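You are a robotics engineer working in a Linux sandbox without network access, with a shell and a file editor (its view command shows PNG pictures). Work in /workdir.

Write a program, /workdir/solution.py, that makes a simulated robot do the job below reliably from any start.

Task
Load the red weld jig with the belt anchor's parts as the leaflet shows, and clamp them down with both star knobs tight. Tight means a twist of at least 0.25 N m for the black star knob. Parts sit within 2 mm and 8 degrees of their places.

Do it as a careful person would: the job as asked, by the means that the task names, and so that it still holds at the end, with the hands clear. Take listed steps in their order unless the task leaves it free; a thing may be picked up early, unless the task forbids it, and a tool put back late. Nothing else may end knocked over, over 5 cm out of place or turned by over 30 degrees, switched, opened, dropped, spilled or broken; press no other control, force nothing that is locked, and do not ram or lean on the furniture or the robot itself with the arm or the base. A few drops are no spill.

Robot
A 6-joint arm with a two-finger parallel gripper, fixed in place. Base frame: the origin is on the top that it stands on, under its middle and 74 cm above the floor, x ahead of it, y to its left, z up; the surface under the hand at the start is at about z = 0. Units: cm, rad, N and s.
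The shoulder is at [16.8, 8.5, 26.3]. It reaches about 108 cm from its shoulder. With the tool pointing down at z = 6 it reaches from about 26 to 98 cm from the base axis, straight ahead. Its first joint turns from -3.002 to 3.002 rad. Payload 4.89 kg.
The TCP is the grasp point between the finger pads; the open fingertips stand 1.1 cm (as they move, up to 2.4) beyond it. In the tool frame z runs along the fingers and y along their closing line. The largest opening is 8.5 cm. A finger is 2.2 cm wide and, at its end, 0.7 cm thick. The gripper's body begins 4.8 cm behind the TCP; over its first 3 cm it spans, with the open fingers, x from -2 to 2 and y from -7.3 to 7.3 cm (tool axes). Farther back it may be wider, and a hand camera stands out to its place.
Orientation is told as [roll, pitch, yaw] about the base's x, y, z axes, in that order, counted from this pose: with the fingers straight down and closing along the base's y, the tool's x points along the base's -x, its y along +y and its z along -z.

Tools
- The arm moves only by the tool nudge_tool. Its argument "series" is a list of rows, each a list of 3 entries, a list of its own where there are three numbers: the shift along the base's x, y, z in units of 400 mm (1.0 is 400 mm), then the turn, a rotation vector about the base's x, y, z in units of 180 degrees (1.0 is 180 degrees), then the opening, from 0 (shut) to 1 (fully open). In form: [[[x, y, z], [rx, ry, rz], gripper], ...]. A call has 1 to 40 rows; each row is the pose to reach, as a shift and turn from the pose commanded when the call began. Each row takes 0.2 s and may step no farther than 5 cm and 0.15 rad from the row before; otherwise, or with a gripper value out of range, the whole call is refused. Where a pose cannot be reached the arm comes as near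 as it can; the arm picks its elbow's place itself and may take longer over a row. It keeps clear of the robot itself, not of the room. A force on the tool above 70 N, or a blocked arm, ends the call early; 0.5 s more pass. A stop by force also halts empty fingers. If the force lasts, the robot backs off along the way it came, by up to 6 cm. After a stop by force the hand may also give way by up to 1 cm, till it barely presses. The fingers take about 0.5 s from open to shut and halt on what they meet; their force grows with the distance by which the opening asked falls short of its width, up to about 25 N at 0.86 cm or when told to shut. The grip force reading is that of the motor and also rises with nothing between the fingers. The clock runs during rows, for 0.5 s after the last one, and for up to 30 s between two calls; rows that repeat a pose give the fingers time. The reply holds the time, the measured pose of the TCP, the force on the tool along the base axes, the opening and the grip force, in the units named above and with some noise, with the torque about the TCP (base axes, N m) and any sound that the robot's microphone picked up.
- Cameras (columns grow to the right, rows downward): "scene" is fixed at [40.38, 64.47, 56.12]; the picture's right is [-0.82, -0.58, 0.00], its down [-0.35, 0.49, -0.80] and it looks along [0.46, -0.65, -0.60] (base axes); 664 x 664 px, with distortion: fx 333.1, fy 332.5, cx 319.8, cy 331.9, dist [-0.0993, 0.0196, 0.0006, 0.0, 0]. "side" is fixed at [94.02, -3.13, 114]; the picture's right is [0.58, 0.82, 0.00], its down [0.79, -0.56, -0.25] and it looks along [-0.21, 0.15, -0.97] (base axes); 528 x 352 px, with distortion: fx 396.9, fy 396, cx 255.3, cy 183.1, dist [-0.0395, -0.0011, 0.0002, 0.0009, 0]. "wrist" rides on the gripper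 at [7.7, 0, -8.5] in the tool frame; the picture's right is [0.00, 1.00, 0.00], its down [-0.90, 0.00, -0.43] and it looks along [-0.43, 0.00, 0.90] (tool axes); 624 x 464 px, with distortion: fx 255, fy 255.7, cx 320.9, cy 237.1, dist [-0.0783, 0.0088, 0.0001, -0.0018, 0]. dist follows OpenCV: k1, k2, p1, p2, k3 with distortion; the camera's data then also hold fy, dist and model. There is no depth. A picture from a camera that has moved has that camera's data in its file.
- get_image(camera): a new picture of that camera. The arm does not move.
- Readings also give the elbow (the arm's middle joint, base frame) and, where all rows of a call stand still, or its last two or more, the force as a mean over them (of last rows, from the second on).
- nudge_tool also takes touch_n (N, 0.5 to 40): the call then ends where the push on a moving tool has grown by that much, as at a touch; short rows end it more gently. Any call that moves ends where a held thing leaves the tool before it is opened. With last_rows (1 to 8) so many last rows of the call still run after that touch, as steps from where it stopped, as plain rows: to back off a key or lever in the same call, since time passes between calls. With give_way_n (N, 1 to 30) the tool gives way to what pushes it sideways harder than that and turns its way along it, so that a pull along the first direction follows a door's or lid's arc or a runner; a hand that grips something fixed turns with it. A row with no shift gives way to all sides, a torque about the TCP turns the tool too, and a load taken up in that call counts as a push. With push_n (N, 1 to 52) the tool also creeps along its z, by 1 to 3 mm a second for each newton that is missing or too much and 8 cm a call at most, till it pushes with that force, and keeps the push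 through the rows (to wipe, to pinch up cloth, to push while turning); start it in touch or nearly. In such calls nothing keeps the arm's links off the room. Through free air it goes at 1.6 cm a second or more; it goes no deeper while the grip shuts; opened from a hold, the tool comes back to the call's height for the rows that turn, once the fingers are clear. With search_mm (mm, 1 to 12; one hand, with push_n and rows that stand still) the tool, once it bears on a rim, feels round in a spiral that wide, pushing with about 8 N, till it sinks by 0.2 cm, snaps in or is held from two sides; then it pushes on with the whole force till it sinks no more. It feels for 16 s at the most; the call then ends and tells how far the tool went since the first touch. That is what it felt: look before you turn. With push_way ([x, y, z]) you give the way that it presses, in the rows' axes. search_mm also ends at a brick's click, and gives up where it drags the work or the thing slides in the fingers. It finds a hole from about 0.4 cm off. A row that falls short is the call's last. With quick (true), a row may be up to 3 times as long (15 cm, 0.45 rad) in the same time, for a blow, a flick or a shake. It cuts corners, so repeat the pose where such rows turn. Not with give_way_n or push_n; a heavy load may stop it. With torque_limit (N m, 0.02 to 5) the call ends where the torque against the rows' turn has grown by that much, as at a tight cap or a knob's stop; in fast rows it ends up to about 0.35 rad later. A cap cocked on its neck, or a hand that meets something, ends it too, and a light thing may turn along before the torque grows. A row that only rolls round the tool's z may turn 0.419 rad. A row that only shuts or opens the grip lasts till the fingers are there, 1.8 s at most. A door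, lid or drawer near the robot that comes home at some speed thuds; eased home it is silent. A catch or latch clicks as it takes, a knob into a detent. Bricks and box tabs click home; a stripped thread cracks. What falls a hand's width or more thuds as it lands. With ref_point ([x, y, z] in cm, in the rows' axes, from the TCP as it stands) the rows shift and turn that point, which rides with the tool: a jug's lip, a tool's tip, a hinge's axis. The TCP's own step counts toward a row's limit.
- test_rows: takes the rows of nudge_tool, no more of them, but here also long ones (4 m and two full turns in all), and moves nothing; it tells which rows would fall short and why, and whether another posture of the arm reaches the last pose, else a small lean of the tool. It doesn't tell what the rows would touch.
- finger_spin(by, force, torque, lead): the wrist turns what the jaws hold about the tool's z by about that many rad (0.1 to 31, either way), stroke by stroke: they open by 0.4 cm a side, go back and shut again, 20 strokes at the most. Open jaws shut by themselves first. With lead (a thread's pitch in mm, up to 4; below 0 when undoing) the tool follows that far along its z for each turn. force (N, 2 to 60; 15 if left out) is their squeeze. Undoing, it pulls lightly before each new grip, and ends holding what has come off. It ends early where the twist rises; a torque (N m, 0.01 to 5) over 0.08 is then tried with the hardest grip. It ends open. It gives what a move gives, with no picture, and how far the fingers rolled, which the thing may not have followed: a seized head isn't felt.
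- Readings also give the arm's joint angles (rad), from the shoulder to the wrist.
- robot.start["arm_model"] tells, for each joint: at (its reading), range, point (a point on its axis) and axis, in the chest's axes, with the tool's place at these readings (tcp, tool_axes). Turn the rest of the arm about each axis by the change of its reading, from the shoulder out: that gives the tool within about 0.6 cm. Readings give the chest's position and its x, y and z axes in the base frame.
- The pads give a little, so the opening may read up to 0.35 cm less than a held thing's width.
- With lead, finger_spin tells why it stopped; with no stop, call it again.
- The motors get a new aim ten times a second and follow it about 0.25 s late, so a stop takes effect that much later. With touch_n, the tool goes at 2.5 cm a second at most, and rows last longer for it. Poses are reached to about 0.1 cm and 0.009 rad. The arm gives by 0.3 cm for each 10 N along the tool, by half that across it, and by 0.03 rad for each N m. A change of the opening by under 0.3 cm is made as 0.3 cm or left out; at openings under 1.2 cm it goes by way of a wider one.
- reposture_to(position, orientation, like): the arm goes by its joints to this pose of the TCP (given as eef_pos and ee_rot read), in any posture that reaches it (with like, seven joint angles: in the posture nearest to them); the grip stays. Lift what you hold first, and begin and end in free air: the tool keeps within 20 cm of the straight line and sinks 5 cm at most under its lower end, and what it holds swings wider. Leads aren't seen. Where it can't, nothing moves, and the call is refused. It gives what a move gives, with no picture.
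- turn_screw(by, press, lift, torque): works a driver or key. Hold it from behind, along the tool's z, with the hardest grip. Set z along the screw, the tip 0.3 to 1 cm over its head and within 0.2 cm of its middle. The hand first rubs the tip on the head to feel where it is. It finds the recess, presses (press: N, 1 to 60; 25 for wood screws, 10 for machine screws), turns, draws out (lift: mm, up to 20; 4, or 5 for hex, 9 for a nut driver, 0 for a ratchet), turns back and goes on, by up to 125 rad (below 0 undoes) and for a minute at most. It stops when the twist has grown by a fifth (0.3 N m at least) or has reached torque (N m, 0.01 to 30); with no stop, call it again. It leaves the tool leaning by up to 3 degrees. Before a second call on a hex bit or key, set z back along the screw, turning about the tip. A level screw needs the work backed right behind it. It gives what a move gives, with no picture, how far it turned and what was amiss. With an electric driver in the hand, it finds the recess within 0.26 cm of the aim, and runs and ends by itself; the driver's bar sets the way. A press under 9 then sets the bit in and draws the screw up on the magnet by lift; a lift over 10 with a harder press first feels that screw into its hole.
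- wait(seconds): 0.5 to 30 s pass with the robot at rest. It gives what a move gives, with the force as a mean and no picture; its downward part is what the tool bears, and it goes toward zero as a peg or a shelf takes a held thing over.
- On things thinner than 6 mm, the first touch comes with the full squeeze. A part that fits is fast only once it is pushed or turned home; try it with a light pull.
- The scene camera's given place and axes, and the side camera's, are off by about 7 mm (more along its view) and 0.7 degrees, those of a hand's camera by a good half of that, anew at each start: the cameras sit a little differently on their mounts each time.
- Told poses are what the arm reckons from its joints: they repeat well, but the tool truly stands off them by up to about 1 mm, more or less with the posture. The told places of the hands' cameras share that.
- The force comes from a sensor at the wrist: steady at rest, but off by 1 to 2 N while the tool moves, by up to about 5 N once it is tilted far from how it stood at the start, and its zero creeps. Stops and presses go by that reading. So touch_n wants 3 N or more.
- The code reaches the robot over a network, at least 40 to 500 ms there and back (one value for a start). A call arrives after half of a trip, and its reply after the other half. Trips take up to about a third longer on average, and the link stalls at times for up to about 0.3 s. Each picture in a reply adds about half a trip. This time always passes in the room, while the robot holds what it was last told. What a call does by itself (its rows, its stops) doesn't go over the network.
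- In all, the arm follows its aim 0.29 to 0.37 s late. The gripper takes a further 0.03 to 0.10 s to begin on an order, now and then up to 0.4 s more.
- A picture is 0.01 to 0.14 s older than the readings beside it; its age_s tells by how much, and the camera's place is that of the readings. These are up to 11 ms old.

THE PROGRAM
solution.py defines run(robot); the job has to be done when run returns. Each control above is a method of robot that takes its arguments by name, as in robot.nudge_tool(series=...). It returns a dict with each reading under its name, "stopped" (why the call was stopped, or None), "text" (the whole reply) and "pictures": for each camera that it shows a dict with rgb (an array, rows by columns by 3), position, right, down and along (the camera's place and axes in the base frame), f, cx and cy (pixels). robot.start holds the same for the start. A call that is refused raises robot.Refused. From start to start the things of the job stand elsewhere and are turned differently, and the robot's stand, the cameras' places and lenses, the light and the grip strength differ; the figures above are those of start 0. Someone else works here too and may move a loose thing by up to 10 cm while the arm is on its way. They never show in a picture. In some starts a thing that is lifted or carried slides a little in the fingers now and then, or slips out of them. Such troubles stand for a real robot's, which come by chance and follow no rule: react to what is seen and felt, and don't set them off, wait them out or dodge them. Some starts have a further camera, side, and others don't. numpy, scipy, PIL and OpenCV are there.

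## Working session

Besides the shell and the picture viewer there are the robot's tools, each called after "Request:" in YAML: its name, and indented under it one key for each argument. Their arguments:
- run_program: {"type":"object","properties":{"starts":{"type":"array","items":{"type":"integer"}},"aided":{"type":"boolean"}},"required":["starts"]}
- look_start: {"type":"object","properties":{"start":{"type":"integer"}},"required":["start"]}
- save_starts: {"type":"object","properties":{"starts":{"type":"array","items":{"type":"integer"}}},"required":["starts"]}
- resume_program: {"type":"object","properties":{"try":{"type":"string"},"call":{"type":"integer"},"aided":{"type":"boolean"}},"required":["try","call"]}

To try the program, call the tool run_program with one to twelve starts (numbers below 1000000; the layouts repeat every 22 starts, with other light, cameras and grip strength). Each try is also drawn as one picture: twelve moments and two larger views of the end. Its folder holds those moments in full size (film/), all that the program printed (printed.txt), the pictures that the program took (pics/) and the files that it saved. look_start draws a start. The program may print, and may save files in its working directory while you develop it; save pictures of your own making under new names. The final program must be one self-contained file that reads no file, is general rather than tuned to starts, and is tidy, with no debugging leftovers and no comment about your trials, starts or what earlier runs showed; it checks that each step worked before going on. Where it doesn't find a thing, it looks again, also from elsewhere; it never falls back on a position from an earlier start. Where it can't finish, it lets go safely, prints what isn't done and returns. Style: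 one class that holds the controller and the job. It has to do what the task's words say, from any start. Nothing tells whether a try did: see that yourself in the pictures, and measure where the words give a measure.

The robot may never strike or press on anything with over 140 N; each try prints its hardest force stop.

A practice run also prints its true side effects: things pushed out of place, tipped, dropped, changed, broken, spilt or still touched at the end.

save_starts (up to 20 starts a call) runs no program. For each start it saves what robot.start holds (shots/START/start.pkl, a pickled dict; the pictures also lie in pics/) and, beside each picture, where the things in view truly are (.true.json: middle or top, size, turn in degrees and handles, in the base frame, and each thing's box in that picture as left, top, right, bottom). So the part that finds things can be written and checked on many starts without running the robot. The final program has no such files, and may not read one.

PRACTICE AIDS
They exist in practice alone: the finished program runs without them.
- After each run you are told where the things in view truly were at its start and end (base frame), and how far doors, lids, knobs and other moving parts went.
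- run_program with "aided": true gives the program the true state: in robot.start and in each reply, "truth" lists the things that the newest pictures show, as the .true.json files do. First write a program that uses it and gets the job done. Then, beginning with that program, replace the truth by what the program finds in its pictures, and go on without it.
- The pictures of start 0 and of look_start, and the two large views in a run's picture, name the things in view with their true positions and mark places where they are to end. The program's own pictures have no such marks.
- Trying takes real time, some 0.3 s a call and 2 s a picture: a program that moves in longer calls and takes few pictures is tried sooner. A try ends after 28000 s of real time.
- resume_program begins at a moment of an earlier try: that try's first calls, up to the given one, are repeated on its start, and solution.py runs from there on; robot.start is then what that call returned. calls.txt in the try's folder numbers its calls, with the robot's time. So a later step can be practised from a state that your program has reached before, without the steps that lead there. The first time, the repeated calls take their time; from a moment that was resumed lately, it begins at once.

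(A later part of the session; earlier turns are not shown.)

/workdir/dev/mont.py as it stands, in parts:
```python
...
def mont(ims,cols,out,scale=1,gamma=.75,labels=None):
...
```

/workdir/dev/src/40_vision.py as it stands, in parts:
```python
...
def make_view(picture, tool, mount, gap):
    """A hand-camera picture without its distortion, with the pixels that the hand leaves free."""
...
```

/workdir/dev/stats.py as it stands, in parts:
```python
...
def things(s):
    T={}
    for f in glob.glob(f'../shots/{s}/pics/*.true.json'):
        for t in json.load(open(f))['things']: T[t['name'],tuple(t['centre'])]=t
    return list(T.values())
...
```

```bash
cd /workdir; ls; ls dev dev/src; wc -l dev/src/*.py dev/collect.py; cat dev/src/00_head.py dev/src/10_geometry.py dev/src/20_models.py
```

```text
dev
pics
runs
shots
solution.py
start0
v
dev:
ba.py
base.py
collect.py
d7.py
fitdims.py
fitjig.py
fitknob.py
fitparts.py
he7.npy
he7b.npy
mont.py
src
stats.py
util.py

dev/src:
00_head.py
10_geometry.py
20_models.py
30_arm.py
40_vision.py
   10 dev/src/00_head.py
  144 dev/src/10_geometry.py
   58 dev/src/20_models.py
   89 dev/src/30_arm.py
  202 dev/src/40_vision.py
   48 dev/collect.py
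  551 total
"""Loads the red weld jig with the belt anchor's parts and clamps them down with the star knobs."""
from functools import lru_cache
from types import SimpleNamespace as Record

import cv2
import numpy as np
from numpy.linalg import inv, norm
from scipy.spatial.transform import Rotation

UP = np.array([0.0, 0.0, 1.0])
# ----------------------------------------------------------------------------------------------
# Poses and solids (cm, rad; a pose is a 4 x 4 matrix)
# ----------------------------------------------------------------------------------------------

def pose(x=0.0, y=0.0, z=0.0, yaw=0.0):
    c, s = np.cos(yaw), np.sin(yaw)
    return np.array([[c, -s, 0, x], [s, c, 0, y], [0, 0, 1, z], [0, 0, 0, 1.0]])


def twist(vector):
    """The pose with shift vector[:3] and rotation vector vector[3:]."""
    frame = np.eye(4)
    frame[:3, :3] = cv2.Rodrigues(np.array(vector[3:], float))[0]
    frame[:3, 3] = vector[:3]
    return frame


def tilt(about_x=0.0, about_y=0.0):
    return twist([0, 0, 0, about_x, 0, 0]) @ twist([0, 0, 0, 0, about_y, 0])


def rotation_vector(frame):
    return Rotation.from_matrix(frame[:3, :3]).as_rotvec()


def apply(frame, points):
    return np.asarray(points, float) @ frame[:3, :3].T + frame[:3, 3]


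def shifted(frame, shift):
    return pose(*shift) @ frame


def yaw_of(frame):
    return np.arctan2(frame[1, 0], frame[0, 0])


def wrap(angle, period=2 * np.pi):
    return (angle + period / 2) % period - period / 2


def unit(vectors):
    return vectors / np.maximum(np.linalg.norm(vectors, axis=-1, keepdims=True), 1e-9)


def loft(first, second):
    """The convex solid between two like polygons: its corners, faces and edges."""
    n = len(first)
    corners = np.array([*first, *second], float)
    faces = [[i, (i + 1) % n, (i + 1) % n + n, i + n] for i in range(n)]
    faces += [list(range(n)), list(range(n, 2 * n))]
    planes = []
    for face in faces:
        ring = corners[face]
        normal = unit(np.cross(ring, np.roll(ring, -1, 0)).sum(0))
        normal *= np.sign(normal @ (ring.mean(0) - corners.mean(0)))
        planes.append([*normal, -normal @ ring.mean(0)])
    edges = []
    for i in range(n):
        j = (i + 1) % n
        edges += [(i, j, i, n), (i + n, j + n, i, n + 1), (j, j + n, i, j)]
    return Record(corners=corners, faces=faces, planes=np.array(planes), edges=edges)


def prism(outline, z0, z1):
    return loft([(x, y, z0) for x, y in outline], [(x, y, z1) for x, y in outline])


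def bar(profile, x0, x1):
    return loft([(x0, y, z) for y, z in profile], [(x1, y, z) for y, z in profile])


def box(x0, x1, y0, y1, z0, z1):
    return prism([(x0, y0), (x1, y0), (x1, y1), (x0, y1)], z0, z1)


def rod(x, y, radius, z0, z1, top_radius=None, sides=16):
    angles = np.arange(sides) * 2 * np.pi / sides
    return loft(*[[(x + r * np.cos(a), y + r * np.sin(a), z) for a in angles]
                  for r, z in ((radius, z0), (top_radius or radius, z1))])


def stack_planes(solids):
    """The solids' planes as one array; short lists are filled up by repeating."""
    most = max(len(solid.planes) for solid in solids)
    return np.array([np.resize(solid.planes, (most, 4)) for solid in solids])


def distance(planes, points):
    """Signed distance (a lower bound) of each point from the nearest of the solids."""
    flat = planes.reshape(-1, 4)
    side = points @ flat[:, :3].T + flat[:, 3]
    return side.reshape(len(points), *planes.shape[:2]).max(2).min(1)


def hidden(planes, points, eye):
    """Which of the points one of the solids hides from the eye."""
    flat = planes.reshape(-1, 4).astype(np.float32)
    size = (len(points), *planes.shape[:2])
    start = (points.astype(np.float32) @ flat[:, :3].T + flat[:, 3]).reshape(size)
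    end = (flat[:, :3] @ eye + flat[:, 3]).astype(np.float32).reshape(size[1:])
    with np.errstate(divide="ignore", invalid="ignore"):
        crossing = start / (start - end)
    enter = np.where(start > 0, np.where(end > 0, 2, crossing), 0).max(2)
    leave = np.where((start <= 0) & (end > 0), crossing, 1).min(2)
    return (enter < leave).any(1)


def shape(solids, holes=(), step=0.3):
    """A rigid body of solids with upright holes (x, y, radius, z0, z1), sampled along its edges."""
    planes = stack_planes(solids)
    rows = []
    for solid in solids:
        for i, j, left, right in solid.edges:
            a, b = solid.corners[i], solid.corners[j]
            count = int(np.linalg.norm(b - a) / step + 0.63)
            rows += [(a + (b - a) * (k + 0.5) / count, unit(b - a), solid.planes[left, :3],
                      solid.planes[right, :3]) for k in range(count)]
    points, _, one, two = np.array(rows).transpose(1, 0, 2)
    bend = (one * two).sum(1, keepdims=True)
    over_one, over_two = unit(one * bend - two), unit(two * bend - one)
    buried = [distance(planes, points + 0.02 * way) < 0
              for way in (one + over_one, two + over_two, one + two)]
    seam = np.where(buried[2], buried[0] & buried[1], buried[0] | buried[1])
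    rows = [row for row, drop in zip(rows, seam) if not drop]
    lifts = [unit(row[2] + row[3]) for row in rows]
    concave = (buried[2] & ~seam)[~seam]
    for k in np.nonzero(concave)[0]:
        point, tangent, one, two = rows[k]
        if distance(planes, (point + 0.02 * (one - two))[None])[0] < 0:
            one, two = two, one
        rows[k], lifts[k] = (point, tangent, one, one + 1e-3 * two), unit(one - two)
    sharp = [c or row[2] @ row[3] < 0.9 for row, c in zip(rows, concave)]
    for x, y, radius, z0, z1 in holes:
        for angle in np.arange(14) * np.pi / 7:
            out = np.array([np.cos(angle), np.sin(angle), 0])
            for z, up in ((z1, UP), (z0, -UP)):
                rows.append((np.array([x, y, z]) + radius * out, np.cross(UP, out), up, -out))
                lifts.append(up)
                sharp.append(True)
    points, tangents, one, two = np.array(rows).transpose(1, 0, 2)
    return Record(solids=solids, holes=holes, planes=planes, points=points, tangents=tangents,
                  one=one, two=two, lifted=points + 0.03 * np.array(lifts), sharp=np.array(sharp),
                  corners=np.vstack([solid.corners for solid in solids]))
# ----------------------------------------------------------------------------------------------
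# The jig, the parts and the leaflet's plan (the jig's x runs along the channel, y to the back)
# ----------------------------------------------------------------------------------------------

SHEET = 0.25
BORE = 0.5
SIDES = (-1, 1)


def pin(x, y, z0, z1, radius=0.45):
    return [rod(x, y, radius, z0, z1 - 0.65), rod(x, y, radius, z1 - 0.65, z1, 0.16)]


def jig_shape():
    solids = [box(-15, 15, -10, 8.8, 0, 1.6), box(-4.4, 4.4, -2, 2, 1.6, 3),
              box(-4.8, 4.8, -9.1, -6.9, 1.6, 1.63)]
    for s in SIDES:
        solids += [box(s * 5.2, s * 8.8, 3.2, 7, 1.6, 3), box(s * 8.3, s * 10.5, -9.1, -7.1, 1.6, 5.8),
                   *pin(s * 2.6, 0, 3, 9), *pin(s * 7.6, 0, 1.6, 4.7), *pin(s * 11.2, 0, 1.6, 5.05),
                   *pin(s * 7, 5.4, 3, 5.05), rod(s * 9.4, -5.5, 0.39, 1.6, 8.15),
                   rod(s * 9.4, -8, 0.28, 5.8, 7.2),
                   rod(s * 13.6, -8.6, 0.61, 1.6, 1.75), rod(s * 13.6, 7.4, 0.61, 1.6, 1.75)]
    return shape(solids, step=0.5)


def channel_shape(length, width, height, holes):
    x, y = length / 2, width / 2
    walls = [box(-x, x, s * y, s * (y - SHEET), SHEET, height) for s in SIDES]
    return shape([box(-x, x, -y, y, 0, SHEET), *walls],
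                 [(s * at, 0, BORE, 0, SHEET) for at in holes for s in SIDES])


def angle_shape(width, back, front):
    x = width / 2
    return shape([box(-x, x, back, front, 0, SHEET), box(-x, x, back, back + SHEET, SHEET, 4)],
                 [(0, 0, BORE, 0, SHEET)])


def knob_shape():
    lobe = [(0, 0, 0), (1.26, -0.73, 0), (2.03, -0.19, 0), (2.03, 0.19, 0), (1.26, 0.73, 0)]
    lobes = [prism(apply(pose(yaw=k * np.pi / 3), lobe)[:, :2], 1.3, 2.5) for k in range(6)]
    return shape([rod(0, 0, 0.9, 0, 1.3), *lobes])


JIG = jig_shape()
SHAPES = {
    "block": shape([box(-3.1, 3.1, -2.2, 2.2, 0, 1.4)], [(s * 1.8, 0, 0.47, 0, 1.4) for s in SIDES]),
    "channel": channel_shape(26, 5.6, 2.78, (2.6, 7.6, 11.2)),
    "bracket": angle_shape(4.4, -2.55, 1.8),
    "doubler": channel_shape(10, 5, 4.25, (2.6,)),
    "bulkhead": angle_shape(4.9, -1.4, 1.4),
    "tube": shape([rod(0, 0, 1, 0, 4)], [(0, 0, 0.46, 0, 4)]),
    "nut": shape([box(-0.93, 0.93, -0.93, 0.93, 0, 0.9)], [(0, 0, 0.47, 0, 0.9)], step=0.2),
    "plate": channel_shape(10, 5, 1.45, (2.6,)),
    "strap": shape([bar([(-3.5, 0), (3.6, 0), (3.6, 0.55), (1.7, 1.38), (-3.5, 1.38)], -1.1, 1.1)],
                   [(0, 0, 0.43, 0, 1.38), (0, -2.5, 0.32, 0, 1.38)]),
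    "knob": knob_shape(),
}
```

```bash
cd /workdir; cat dev/src/30_arm.py dev/src/40_vision.py dev/collect.py; cat dev/util.py dev/stats.py dev/mont.py
```

```text
# ----------------------------------------------------------------------------------------------
# The arm and the hand
# ----------------------------------------------------------------------------------------------

SHOULDER = np.array([6.0, 0.0, 26.3])
UPPER_ARM, FOREARM, WRIST_LINK, WRIST_OFFSET, HAND_LENGTH = 42.5, 39.2, 9.97, 13.4, 24.2
JOINT_LOW = np.array([-2.9, -1.6, 0.2, -1.1, 0.45, -2.98])
JOINT_HIGH = np.array([2.9, 1.9, 2.78, 4.7, 2.7, 2.98])
POINT_DOWN = np.diag([-1.0, 1.0, -1.0, 1.0])
FULL_GAP = 8.5


def arm_axes(turn):
    return np.array([np.cos(turn), np.sin(turn), 0]), np.array([-np.sin(turn), np.cos(turn), 0])


def arm_chain(joints):
    """The elbow, the forearm's end and the wrist's centre (in the arm's plane), and the tool."""
    out, left = arm_axes(joints[0])
    slope = joints[1] + joints[2]
    droop = slope - joints[3]
    link = np.cos(droop) * out - np.sin(droop) * UP
    elbow = SHOULDER + UPPER_ARM * (np.sin(joints[1]) * out + np.cos(joints[1]) * UP)
    end = elbow + FOREARM * (np.sin(slope) * out + np.cos(slope) * UP)
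    wrist = end + WRIST_OFFSET * left + WRIST_LINK * link
    z = np.cos(joints[4]) * left - np.sin(joints[4]) * (np.cos(droop) * UP + np.sin(droop) * out)
    x = -link * np.cos(joints[5]) - np.cross(z, link) * np.sin(joints[5])
    tool = np.eye(4)
    tool[:3] = np.column_stack([x, np.cross(z, x), z, wrist + HAND_LENGTH * z])
    return elbow, end, wrist, tool


def joints_for(tool, limited=True):
    """The joint angles for a pose of the tool, or None if it is out of reach."""
    x, z = tool[:3, 0], tool[:3, 2]
    wrist = tool[:3, 3] - HAND_LENGTH * z - SHOULDER
    radius = np.hypot(wrist[0], wrist[1])
    if limited and radius < WRIST_OFFSET + 4:
        return None
    turn = np.arctan2(wrist[1], wrist[0]) - np.arcsin(min(WRIST_OFFSET / radius, 1))
    out, left = arm_axes(turn)
    droop = np.arctan2(-z @ out, -z[2])
    link = np.cos(droop) * out - np.sin(droop) * UP
    ahead, height = (wrist - WRIST_LINK * link) @ out, wrist[2] - WRIST_LINK * link[2]
    bend = (ahead ** 2 + height ** 2 - UPPER_ARM ** 2 - FOREARM ** 2) / (2 * UPPER_ARM * FOREARM)
    elbow = np.arccos(np.clip(bend, -1, 1))
    lift = np.arctan2(ahead, height) - np.arctan2(FOREARM * np.sin(elbow),
                                                  UPPER_ARM + FOREARM * np.cos(elbow))
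    joints = np.array([turn, lift, elbow, lift + elbow - droop, np.arccos(np.clip(z @ left, -1, 1)),
                       np.arctan2(link @ tool[:3, 1], -link @ x)])
    if limited and not ((joints > JOINT_LOW) & (joints < JOINT_HIGH)).all():
        return None
    return joints


def arm_spheres(joints):
    """Centres and radii of spheres that cover the arm from the shoulder to the flange."""
    elbow, end, wrist, tool = arm_chain(joints)
    left, z = arm_axes(joints[0])[1], tool[:3, 2]
    corner = end + WRIST_OFFSET * left
    links = [(SHOULDER + 13.8 * left, elbow + 13.8 * left, 5.6, 12), (elbow + 15 * left, elbow, 6.0, 4),
             (elbow, end, 4.4, 12), (end - left, corner, 4.2, 5),
             (corner + 0.25 * (corner - wrist), wrist, 4.2, 4), (wrist - 2.5 * z, wrist + 13 * z, 4.2, 6)]
    return (np.vstack([np.linspace(a, b, count) for a, b, _, count in links]),
            np.concatenate([np.full(count, radius) for _, _, radius, count in links]))


def fingertip(gap):
    """How far the fingertips stand beyond the TCP at this opening."""
    return np.sqrt(5.75 ** 2 - (gap / 2 - 0.55) ** 2) - 3.35


@lru_cache(maxsize=None)
def hand_shape(gap):
    """The gripper and its camera in the tool's frame; the first two solids are the pads."""
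    y, tip = gap / 2, fingertip(gap)
    swing = 0.8 * (1 - gap / FULL_GAP) - 0.13
    knuckle_y, knuckle_z = 3.06 + 3.18 * np.cos(swing), -8.35 + 3.18 * np.sin(swing)
    links = [
        (1.1, [(y, tip), (y + 0.7, tip), (y + 0.7, tip - 3.75), (y, tip - 3.75)]),
        (0.75, [(y + 0.7, tip - 0.6), (y + 1.3, tip - 1.3), (y + 1.45, tip - 3.9), (y + 0.7, tip - 3.9)]),
        (1.35, [(y + 0.2, tip - 3.8), (y + 1.5, tip - 3.8), (y + 3.1, tip - 4.6), (y + 3.1, tip - 5.6),
                (y + 0.2, tip - 5.0)]),
        (1.95, [(y + 0.15, tip - 4.3), (y + 1.35, tip - 4.3), (2.2, -8), (0.6, -7.5)]),
        (1.35, [(y + 2, tip - 4.7), (y + 3.1, tip - 4.7), (knuckle_y + 0.8, knuckle_z),
                (knuckle_y, knuckle_z - 0.8), (3, -9)])]
    solids = [bar([(s * a, b) for a, b in profile], -half, half) for half, profile in links for s in SIDES]
    solids += [box(-3.4, 3.4, -4, 4, -14, -6.4), box(3.4, 10, -2.4, 2.4, -12.5, -7)]
    return shape(solids, step=0.6)
# ----------------------------------------------------------------------------------------------
# Pictures
# ----------------------------------------------------------------------------------------------

def camera_pose(picture):
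    frame = np.eye(4)
    axes = np.array([picture["right"], picture["down"], picture["along"]], float).T
    frame[:3, :3] = Rotation.from_matrix(axes).as_matrix()
    frame[:3, 3] = picture["position"]
    return frame


def make_view(picture, tool, mount, gap):
    """A hand-camera picture without its distortion, with the pixels that the hand leaves free."""
    rgb = np.asarray(picture["rgb"])
    size = (int(rgb.shape[1] * 1.14), int(rgb.shape[0] * 1.1))
    focal, centre = float(picture["f"]), np.array(size) / 2
    lens = np.array([[focal, 0, picture["cx"]], [0, picture.get("fy", focal), picture["cy"]], [0, 0, 1]])
    ideal = np.array([[focal, 0, centre[0]], [0, focal, centre[1]], [0, 0, 1]])
    u, v = cv2.initUndistortRectifyMap(lens, np.array(picture.get("dist", np.zeros(5)), float), None,
                                       ideal, size, cv2.CV_32FC1)
    image = cv2.remap(rgb, u, v, cv2.INTER_CUBIC, borderMode=cv2.BORDER_REPLICATE).astype(np.float32)
    framed = (u > 2) & (v > 2) & (u < rgb.shape[1] - 3) & (v < rgb.shape[0] - 3)
    view = Record(tool=tool, camera=tool @ mount, focal=focal, centre=centre, framed=framed, gap=gap,
                  hand=hand_shape(round(max(gap, 0.0), 1)))
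    fingers = outline(view, view.hand.solids[:-1], inv(mount))
    view.free = framed & (cv2.dilate(fingers, np.ones((15, 15), np.uint8)) == 0)
    level = np.median(image[view.free])
    view.tones = cv2.GaussianBlur(np.sqrt((image + 2) / (level + 2)), (0, 0), 0.6)
    red, green, blue = cv2.split(np.log(cv2.GaussianBlur(image, (0, 0), 0.9) + 6))
    view.colours = np.dstack([green, red - green, blue - green])
    return view


def project(view, points):
    """Pixels of points that are given in the camera's frame."""
    return points[..., :2] / np.maximum(points[..., 2:], 0.5) * view.focal + view.centre


def pixels(view, points):
    return project(view, apply(inv(view.camera), points))


def on_plane(view, uv, height):
    """Where the rays through these pixels meet the level plane at this height."""
    uv = np.asarray(uv, float)
    rays = np.concatenate([(uv - view.centre) / view.focal, np.ones_like(uv[..., :1])], -1)
    rays = rays @ view.camera[:3, :3].T
    eye = view.camera[:3, 3]
    return eye + rays * (height - eye[2]) / np.minimum(rays[..., 2:], -1e-3)


def sample(image, uv):
    """The image's nearest values at these pixels, zero outside it."""
    u, v = np.rint(uv[..., 0]).astype(int), np.rint(uv[..., 1]).astype(int)
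    inside = (u >= 0) & (v >= 0) & (u < image.shape[1]) & (v < image.shape[0])
    values = image[v * inside, u * inside]
    values[~inside] = 0
    return values


def fill(canvas, uv, value):
    hull = cv2.convexHull(np.rint(np.clip(uv, -4000, 4000) * 16).astype(np.int32))
    cv2.fillConvexPoly(canvas, hull, value, cv2.LINE_8, 4)


def outline(view, solids, relative):
    """The mask of solids whose pose in the camera's frame is given."""
    mask = np.zeros(view.framed.shape, np.uint8)
    for solid in solids:
        corners = apply(relative, solid.corners)
        ends = np.array([corners[list(edge[:2])] for edge in solid.edges])
        cut = ends[(ends[:, 0, 2] > 1) != (ends[:, 1, 2] > 1)]
        share = (1 - cut[:, :1, 2]) / (cut[:, 1:, 2] - cut[:, :1, 2])
        points = np.vstack([corners[corners[:, 2] > 1], cut[:, 0] + share * (cut[:, 1] - cut[:, 0])])
        if len(points) > 2:
            fill(mask, project(view, points), 1)
    return mask


def visible_edges(view, body, relative, covers=()):
    """The body's edge samples that show in the view, and their weights (contours count most).

    relative is the body's pose in the camera's frame; covers are other things, as (shape, pose).
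    """
    eye = inv(relative)[:3, 3]
    sight = eye - body.points
    one, two = (sight * body.one).sum(1) > 0, (sight * body.two).sum(1) > 0
    points = apply(relative, body.points)
    shown = ((one != two) | (one & two & body.sharp)) & (points[:, 2] > 3)
    index = np.nonzero(shown & sample(view.framed, project(view, points)))[0]
    place = view.camera @ relative
    blockers = [(body.planes, np.eye(4)), (view.hand.planes[:-1] - [0, 0, 0, 0.06], inv(view.tool) @ place)]
    blockers += [(cover.planes, inv(at) @ place) for cover, at in covers]
    for planes, frame in blockers:
        if len(index):
            index = index[~hidden(planes, apply(frame, body.lifted[index]), apply(frame, eye))]
    return index, np.where(one != two, 1.0, 0.6)[index]


def match_edges(view, body, relative, index, reach):
    """Seeks the picture's edge beside each sample: its pixel, normal, offset and strength."""
    uv = project(view, apply(relative, body.points[index]))
    along = unit(project(view, apply(relative, body.points[index] + 0.05 * body.tangents[index])) - uv)
    normal = along[:, ::-1] * [-1, 1]
    steps = np.arange(-reach - 1, reach + 1.01, 0.5)
    line = uv[:, None] + steps[:, None] * normal[:, None]
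    profile = sum(cv2.remap(view.tones, (line + k * along[:, None]).astype(np.float32), None,
                            cv2.INTER_LINEAR) for k in (-1, 0, 1)) / 3
    slope = norm(profile[:, 2:] - profile[:, :-2], axis=2)
    before, here, after = slope[:, :-2], slope[:, 1:-1], slope[:, 2:]
    steps = steps[2:-2]
    merit = ((here > before) & (here >= after)) * np.minimum(here, 0.25) * np.exp(-(steps / reach) ** 2)
    best = np.arange(len(index)), merit.argmax(1)
    curve = np.minimum(before[best] - 2 * here[best] + after[best], -1e-6)
    offset = steps[best[1]] + 0.25 * (before[best] - after[best]) / curve
    offset = np.where(merit[best] > 0, offset, reach)
    strength = np.minimum(here[best] / 0.06, 1) ** 2 * (merit[best] > 0)
    return uv + offset[:, None] * normal, normal, offset, strength


def fit_edges(views, body, relatives, spread, reaches, covers=()):
    """Fits a body's edges to the views.

    relatives(x) gives the body's pose in each view's camera frame, and x starts at zero with the
    given spread. Returns x and the share of the visible edges that the pictures bear out.
    """
    x, prior = np.zeros(len(spread)), np.diag(2 / np.array(spread, float) ** 2)
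    support = 0.0
    for turn, reach in enumerate(reaches):
        frames = relatives(x)
        nudged = [relatives(x + 1e-4 * axis) for axis in np.eye(len(x))]
        if turn % 3 == 0:
            shown = [visible_edges(view, body, frame, covers) for view, frame in zip(views, frames)]
        rows = []
        for k, (view, (index, weight)) in enumerate(zip(views, shown)):
            if len(index) > 5:
                found, normal, offset, strength = match_edges(view, body, frames[k], index, reach)
                misses = [((project(view, apply(each[k], body.points[index])) - found) * normal).sum(1)
                          for each in nudged]
                rows.append(np.column_stack([offset, strength, weight, (misses + offset).T / 1e-4]))
        if not rows:
            return x, 0.0
        rows = np.vstack(rows)
        (offset, strength, weight), slopes = rows[:, :3].T, rows[:, 3:]
        step = np.zeros(len(x))
        for scale in (0.8, 0.5, 0.35, 0.35):
            trust = strength * weight / (1 + ((slopes @ step - offset) / (scale * reach)) ** 2) ** 2
            step = np.linalg.solve(slopes.T @ (trust[:, None] * slopes) + prior,
                                   slopes.T @ (trust * offset) - prior @ x)
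        x = x + step
        support = np.average(strength * np.exp(-((slopes @ step - offset) / 1.1) ** 2), weights=weight)
    return x, support


def fit_resting(views, body, place, reaches=(4, 3, 2, 2, 1.5, 1.5), covers=(), spread=(1, 1, 0.3)):
    """Refines the place of a body that can only slide and turn on a level top."""
    def moved(x):
        return pose(*place[:3, 3]) @ pose(x[0], x[1], 0, x[2]) @ pose(*-place[:3, 3]) @ place

    cameras = [inv(view.camera) for view in views]
    x, support = fit_edges(views, body, lambda x: [camera @ moved(x) for camera in cameras],
                           spread, reaches, covers)
    return moved(x), support


def wood_tint(view):
    """The bench top's two colour ratios: the commonest yellowish ones within the arm's reach."""
    rows, columns = np.nonzero(view.free[::3, ::3])
    places = on_plane(view, np.column_stack([columns, rows]) * 3, 0)
    tints = view.colours[rows * 3, columns * 3, 1:][norm(places[:, :2] - SHOULDER[:2], axis=1) < 100]
    warmth = tints[:, 0] - tints[:, 1]
    return np.median(tints[warmth > 0.8 * np.percentile(warmth, 85)], axis=0)


def find_jig(view, tint):
    """The jig's place from its red plate, or None."""
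    redness = (view.colours[..., 1:] - tint).sum(2)
    red = ((redness > 0.22) & (view.colours[..., 2] - tint[1] > 0.08) & view.free).astype(np.uint8)
    red = cv2.morphologyEx(red, cv2.MORPH_OPEN, np.ones((3, 3), np.uint8))
    found = []
    for contour in cv2.findContours(red, cv2.RETR_EXTERNAL, cv2.CHAIN_APPROX_NONE)[0]:
        if len(contour) < 60:
            continue
        rim = on_plane(view, contour[:, 0], 1.3)[:, :2].astype(np.float32)
        middle, (a, b), angle = cv2.minAreaRect(rim)
        if abs(max(a, b) - 30) < 4 and abs(min(a, b) - 18.8) < 4:
            for turn in (0, np.pi):
                guess = pose(*middle, 0, np.radians(angle + 90 * (b > a)) + turn) @ pose(0, 0.6)
                found.append(fit_resting([view], JIG, guess, (6, 5, 4, 3, 2, 2, 1.5), spread=(3, 3, 0.3)))
    place, support = max(found, key=lambda each: each[1], default=(None, 0))
    return place if support > 0.35 else None


def calibrate(views, mount, jig):
    """Fits the camera's place on the hand, together with the jig's, to views from all sides."""
    def relatives(x):
        return [inv(view.tool @ mount @ twist(x[:6])) @ jig @ pose(x[6], x[7], 0, x[8]) for view in views]

    x, support = fit_edges(views, JIG, relatives, [0.4] * 3 + [0.01] * 3 + [2, 2, 0.1],
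                           (12, 9, 7, 5, 4, 3, 2, 2, 1.5, 1.5))
    return mount @ twist(x[:6]), jig @ pose(x[6], x[7], 0, x[8]), support
import pickle
class Col:
    def __init__(s,robot):
        s.robot=robot; s.r=robot.start; s.n=0
        s.told=inv(s.tool())@camera_pose(s.r['pictures']['wrist']); s.mount=s.told
    def tool(s):
        T=pose(*s.r['eef_pos']); T[:3,:3]=Rotation.from_euler('xyz',s.r['ee_rot']).as_matrix(); return T@POINT_DOWN
    def go(s,T):
        q0,q1=joints_for(s.tool(),False),joints_for(T)
        for n in range(1,200):
            P=[arm_chain(q0+(q1-q0)*k/n)[3] for k in range(n+1)]
            if all(norm(a[:3,3]-b[:3,3])<4.6 and norm(rotation_vector(a@inv(b)))<.14 for a,b in zip(P,P[1:])): break
        P=P[1:]+[P[-1]]; B=s.tool()
        while P:
            C,P=P[:40],P[40:]
            s.r=s.robot.nudge_tool(series=[[((a-B)[:3,3]/40).tolist(),(rotation_vector(a@inv(B))/np.pi).tolist(),1.0] for a in C]); B=C[-1]
            if s.r['stopped'] or norm((s.tool()-B)[:3,3])>.4: print('SHORT',s.r['stopped'],B[:3,3],s.r['text']); return
    def look(s,name):
        p=s.robot.get_image(camera='wrist')['pictures']['wrist']; tool=camera_pose(p)@inv(s.told)
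        pickle.dump(dict(p=dict(p),tool=tool,gap=s.r['finger_gap'],told=s.told),open(f'{s.n:02d}{name}.pkl','wb')); s.n+=1
        return make_view(p,tool,s.mount,s.r['finger_gap'])
    def over(s,target,d,yaws,leans=(0,),aim=(0,-.2)):
        q0=joints_for(s.tool(),False);best=None
        for yaw in yaws:
            for lean in leans:
                R=pose(yaw=yaw)@tilt(0,lean)@POINT_DOWN; C=R@s.mount; ray=C[:3,:3]@unit(np.array([*aim,1]))
                T=shifted(R,np.array(target)-d*ray-C[:3,3]); q=joints_for(T)
                if q is not None:
                    c=abs(q-q0).sum()*.1+abs(lean-leans[0])*3
                    if best is None or c<best[0]: best=c,T
        if best is None: print('no view',target); return False
        s.go(best[1]); return True
def run(robot):
    c=Col(robot); T=c.tool(); c.go(shifted(T,[0,0,55-T[2,3]]))
    c.go(pose(60,-8,56)@tilt(0,.3)@POINT_DOWN); v=c.look('high'); tint=wood_tint(v); jig=find_jig(v,tint); print(tint,jig is not None)
    if jig is None: return
    V=[]; y=yaw_of(jig)
    ks=sorted(range(4),key=lambda k:-joints_for(pose(*jig[:2,3],18,y+k*np.pi/2)@POINT_DOWN,False)[5])
    for k in ks:
        c.over(apply(jig,[0,-1,2]),27,[y+k*np.pi/2+e for e in (0,.2,-.2)][:1] ,aim=(0,-.25)) or c.over(apply(jig,[0,-1,2]),27,[y+k*np.pi/2+e for e in (.35,-.35)],aim=(0,-.25))
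        V.append(c.look('cal'))
    c.mount,jig,sup=calibrate(V,c.mount,jig); print('cal',(inv(c.told)@c.mount)[:3,3].round(2),rotation_vector(inv(c.told)@c.mount).round(4),jig[:2,3].round(2),round(sup,2))
    pickle.dump(dict(mount=c.mount,jig=jig,tint=tint),open('cal.pkl','wb'))
    for x,yy in ((-36,8),(-30,-10),(0,-10),(30,-10),(36,8),(0,8)):
        t=apply(jig,[x,yy,0]); out=np.arctan2(t[1],t[0]-6)
        c.over(t,38,y+np.arange(8)*np.pi/4+.1,(.15,0,-.2,.4,-.4)) and c.look('sur')
    for x,yy in ((-25,-2),(25,-2)):
        c.over(apply(jig,[x,yy,0]),24,y+np.arange(8)*np.pi/4+.1,(0,.2,-.2,.4,-.4)) and c.look('near')
import numpy as np, cv2, json, pickle
def cam_json(p):
    d=json.load(open(p)); 
    for k in ('position','right','down','along','dist'): d[k]=np.array(d[k],float)
    return d
def K(c): return np.array([[c['f'],0,c['cx']],[0,c.get('fy',c['f']),c['cy']],[0,0,1.]])
def Rm(c): return np.array([c['right'],c['down'],c['along']])
def ray(c,uv):
    n=cv2.undistortPointsIter(np.array(uv,float).reshape(-1,1,2),K(c),np.array(c['dist'],float),None,None,(3,30,1e-9)).reshape(-1,2)
    return np.c_[n,np.ones(len(n))]@Rm(c)
def onz(c,uv,z):
    r=ray(c,uv); return c['position']+r*((z-c['position'][2])/r[:,2])[:,None]
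def proj(c,P):
    q=(np.array(P,float).reshape(-1,3)-c['position'])@Rm(c).T
    return cv2.projectPoints(q,np.zeros(3),np.zeros(3),K(c),np.array(c['dist'],float))[0].reshape(-1,2)
def tri(obs):
    A=np.zeros((3,3));b=np.zeros(3)
    for c,uv in obs:
        r=ray(c,uv)[0];r/=np.linalg.norm(r);M=np.eye(3)-np.outer(r,r);A+=M;b+=M@c['position']
    return np.linalg.solve(A,b)
from util import *
import glob
def things(s):
    T={}
    for f in glob.glob(f'../shots/{s}/pics/*.true.json'):
        for t in json.load(open(f))['things']: T[t['name'],tuple(t['centre'])]=t
    return list(T.values())
if __name__=='__main__':
  for s in range(64):
    d=pickle.load(open(f'../shots/{s}/start.pkl','rb'))
    T=things(s); r=sorted((np.hypot(t['centre'][0]-6,t['centre'][1]),t['name'].split()[-1]) for t in T)
    ch=[t for t in T if 'channel' in t['name']]
    print(s,'S' if 'side' in d['pictures'] else '-',len(T),'near %.0f %s'%r[0],'far',' '.join('%.0f %s'%x for x in r[-3:]),'ch',ch[0]['centre'][:2] if ch else '',ch[0]['yaw'] if ch else '', 'q6 %.1f'%d['joint angles'][6])
  print({(t['name'],tuple(t['size']),t['tilt']) for s in range(64) for t in things(s)})
import sys,pickle,cv2,numpy as np
def load(f):
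    return pickle.load(open(f,'rb'))['rgb'] if f.endswith('pkl') else cv2.imread(f)[...,::-1]
def mont(ims,cols,out,scale=1,gamma=.75,labels=None):
    o=[]
    for i,p in enumerate(ims):
        p=cv2.resize(((p/255.)**gamma*255).astype(np.uint8),None,fx=scale,fy=scale,interpolation=cv2.INTER_CUBIC if scale>1 else cv2.INTER_AREA)
        if labels: cv2.putText(p,str(labels[i]),(3,16),0,.55,(0,255,255),1,cv2.LINE_AA)
        o.append(p)
    h=max(p.shape[0] for p in o);w=max(p.shape[1] for p in o)
    o=[np.pad(p,((0,h-p.shape[0]),(0,w-p.shape[1]),(0,0))) for p in o]
    while len(o)%cols:o.append(o[0]*0)
    cv2.imwrite(out,np.vstack([np.hstack(o[i:i+cols]) for i in range(0,len(o),cols)])[...,::-1])
if __name__=='__main__':
    fs=sys.argv[3:]
    mont([load(f) for f in fs],int(sys.argv[1]),'/workdir/v/a.png',float(sys.argv[2]),labels=[f.split('/')[-1] for f in fs])
```

View /workdir/start0/pics/000_scene.png

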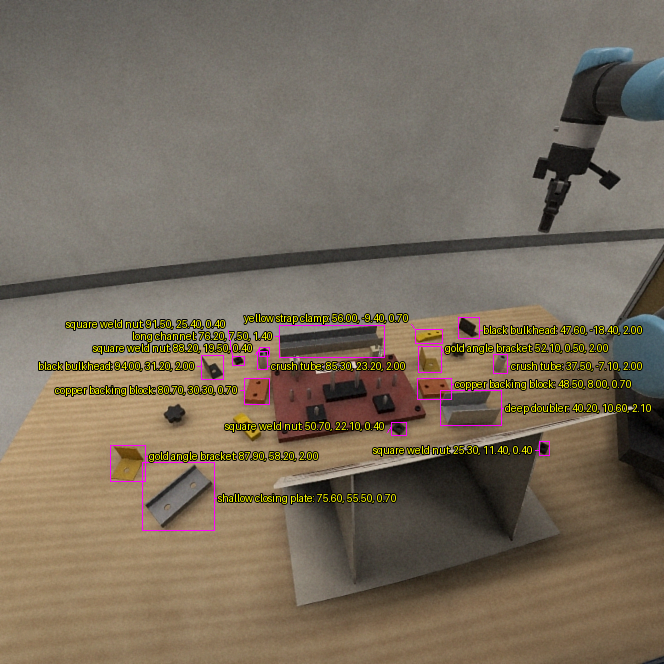

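```bash
cd /workdir/dev; cat > ds.py <<'E'
import pickle,glob,sys,numpy as np
exec(''.join(open(f).read()+'\n\n' for f in sorted(glob.glob('/workdir/dev/src/[0-5]*.py'))))
def load(s,pat='*'):
    d=glob.glob(f'/workdir/runs/00[89]_start{s}')+glob.glob(f'/workdir/runs/010_start{s}'); d=d[0]
    cal=pickle.load(open(d+'/cal.pkl','rb')); V=[]
    for f in sorted(glob.glob(d+f'/[0-9][0-9]{pat}.pkl')):
        e=pickle.load(open(f,'rb')); v=make_view(e['p'],e['tool'],cal['mount'],e['gap']); v.name=f.split('/')[-1][:-4]; v.rgb=e['p']['rgb']; V.append(v)
    return cal,V
def pic(v): return np.clip(v.tones**2*130,0,255).astype(np.uint8)
E
python3 -c "
from ds import *
from mont import mont
cal,V=load(0)
print([v.name for v in V])
mont([pic(v) for v in V if 'cal' not in v.name],3,'/workdir/v/a.png',.9,labels=[v.name for v in V if 'cal' not in v.name])
"; python3 -c "
from stats import *
for t in things(0): print(t)
" | cut -c1-260 | head -30
```

```text
['00high', '01cal', '02cal', '03cal', '04cal', '05sur', '06sur', '07sur', '08sur', '09sur', '10sur', '11near', '12near']
{'name': 'long channel', 'centre': [76.2, 7.5, 1.4], 'size': [26.0, 5.6, 2.8], 'yaw': 43.0, 'tilt': 0, 'foot_top_z': [0.0, 2.8], 'box': [279, 325, 384, 357]}
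{'name': 'deep doubler', 'centre': [40.2, 10.6, 2.1], 'size': [10.0, 5.0, 4.3], 'yaw': 37.0, 'tilt': 0, 'foot_top_z': [0.0, 4.2], 'box': [440, 390, 501, 425]}
{'name': 'shallow closing plate', 'centre': [75.6, 55.5, 0.7], 'size': [10.0, 5.0, 1.5], 'yaw': 85.0, 'tilt': 0, 'foot_top_z': [0.0, 1.5], 'box': [142, 462, 214, 530]}
{'name': 'copper backing block', 'centre': [48.5, 8.0, 0.7], 'size': [6.2, 4.4, 1.4], 'yaw': 38.0, 'tilt': 0, 'foot_top_z': [0.0, 1.4], 'box': [417, 378, 451, 399]}
{'name': 'black bulkhead', 'centre': [47.6, -18.4, 2.0], 'size': [4.9, 2.8, 4.0], 'yaw': -25.0, 'tilt': 0, 'foot_top_z': [0.0, 4.0], 'box': [458, 317, 479, 338]}
{'name': 'gold angle bracket', 'centre': [52.1, 0.5, 2.0], 'size': [4.4, 4.3, 4.0], 'yaw': -57.0, 'tilt': 0, 'foot_top_z': [0.0, 4.0], 'box': [418, 346, 441, 372]}
{'name': 'crush tube', 'centre': [37.5, -7.1, 2.0], 'size': [2.0, 2.0, 4.0], 'yaw': 176.0, 'tilt': 0, 'foot_top_z': [0.0, 4.0], 'box': [493, 354, 507, 373]}
{'name': 'square weld nut', 'centre': [25.3, 11.4, 0.4], 'size': [1.9, 1.9, 1.0], 'yaw': -98.0, 'tilt': 0, 'foot_top_z': [0.0, 0.9], 'box': [539, 441, 549, 455]}
{'name': 'square weld nut', 'centre': [50.7, 22.1, 0.4], 'size': [1.9, 1.9, 1.0], 'yaw': 168.0, 'tilt': 0, 'foot_top_z': [0.0, 0.9], 'box': [391, 422, 406, 435]}
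{'name': 'yellow strap clamp', 'centre': [56.0, -9.4, 0.7], 'size': [2.2, 7.1, 1.4], 'yaw': -40.0, 'tilt': 0, 'foot_top_z': [0.0, 1.4], 'box': [415, 329, 442, 343]}
{'name': 'copper backing block', 'centre': [80.7, 30.3, 0.7], 'size': [6.2, 4.4, 1.4], 'yaw': -59.0, 'tilt': 0, 'foot_top_z': [0.0, 1.4], 'box': [244, 378, 269, 404]}
{'name': 'black bulkhead', 'centre': [94.0, 31.2, 2.0], 'size': [4.9, 2.8, 4.0], 'yaw': -18.0, 'tilt': 0, 'foot_top_z': [0.0, 4.0], 'box': [201, 355, 223, 379]}
{'name': 'gold angle bracket', 'centre': [87.9, 58.2, 2.0], 'size': [4.4, 4.3, 4.0], 'yaw': -150.0, 'tilt': 0, 'foot_top_z': [0.0, 4.0], 'box': [110, 445, 145, 481]}
{'name': 'crush tube', 'centre': [85.3, 23.2, 2.0], 'size': [2.0, 2.0, 4.0], 'yaw': 111.0, 'tilt': 0, 'foot_top_z': [0.0, 4.0], 'box': [257, 351, 267, 369]}
{'name': 'square weld nut', 'centre': [88.2, 19.5, 0.4], 'size': [1.9, 1.9, 1.0], 'yaw': 166.0, 'tilt': 0, 'foot_top_z': [0.0, 0.9], 'box': [259, 347, 269, 356]}
{'name': 'square weld nut', 'centre': [91.5, 25.4, 0.4], 'size': [1.9, 1.9, 1.0], 'yaw': 71.0, 'tilt': 0, 'foot_top_z': [0.0, 0.9], 'box': [232, 356, 244, 365]}
```

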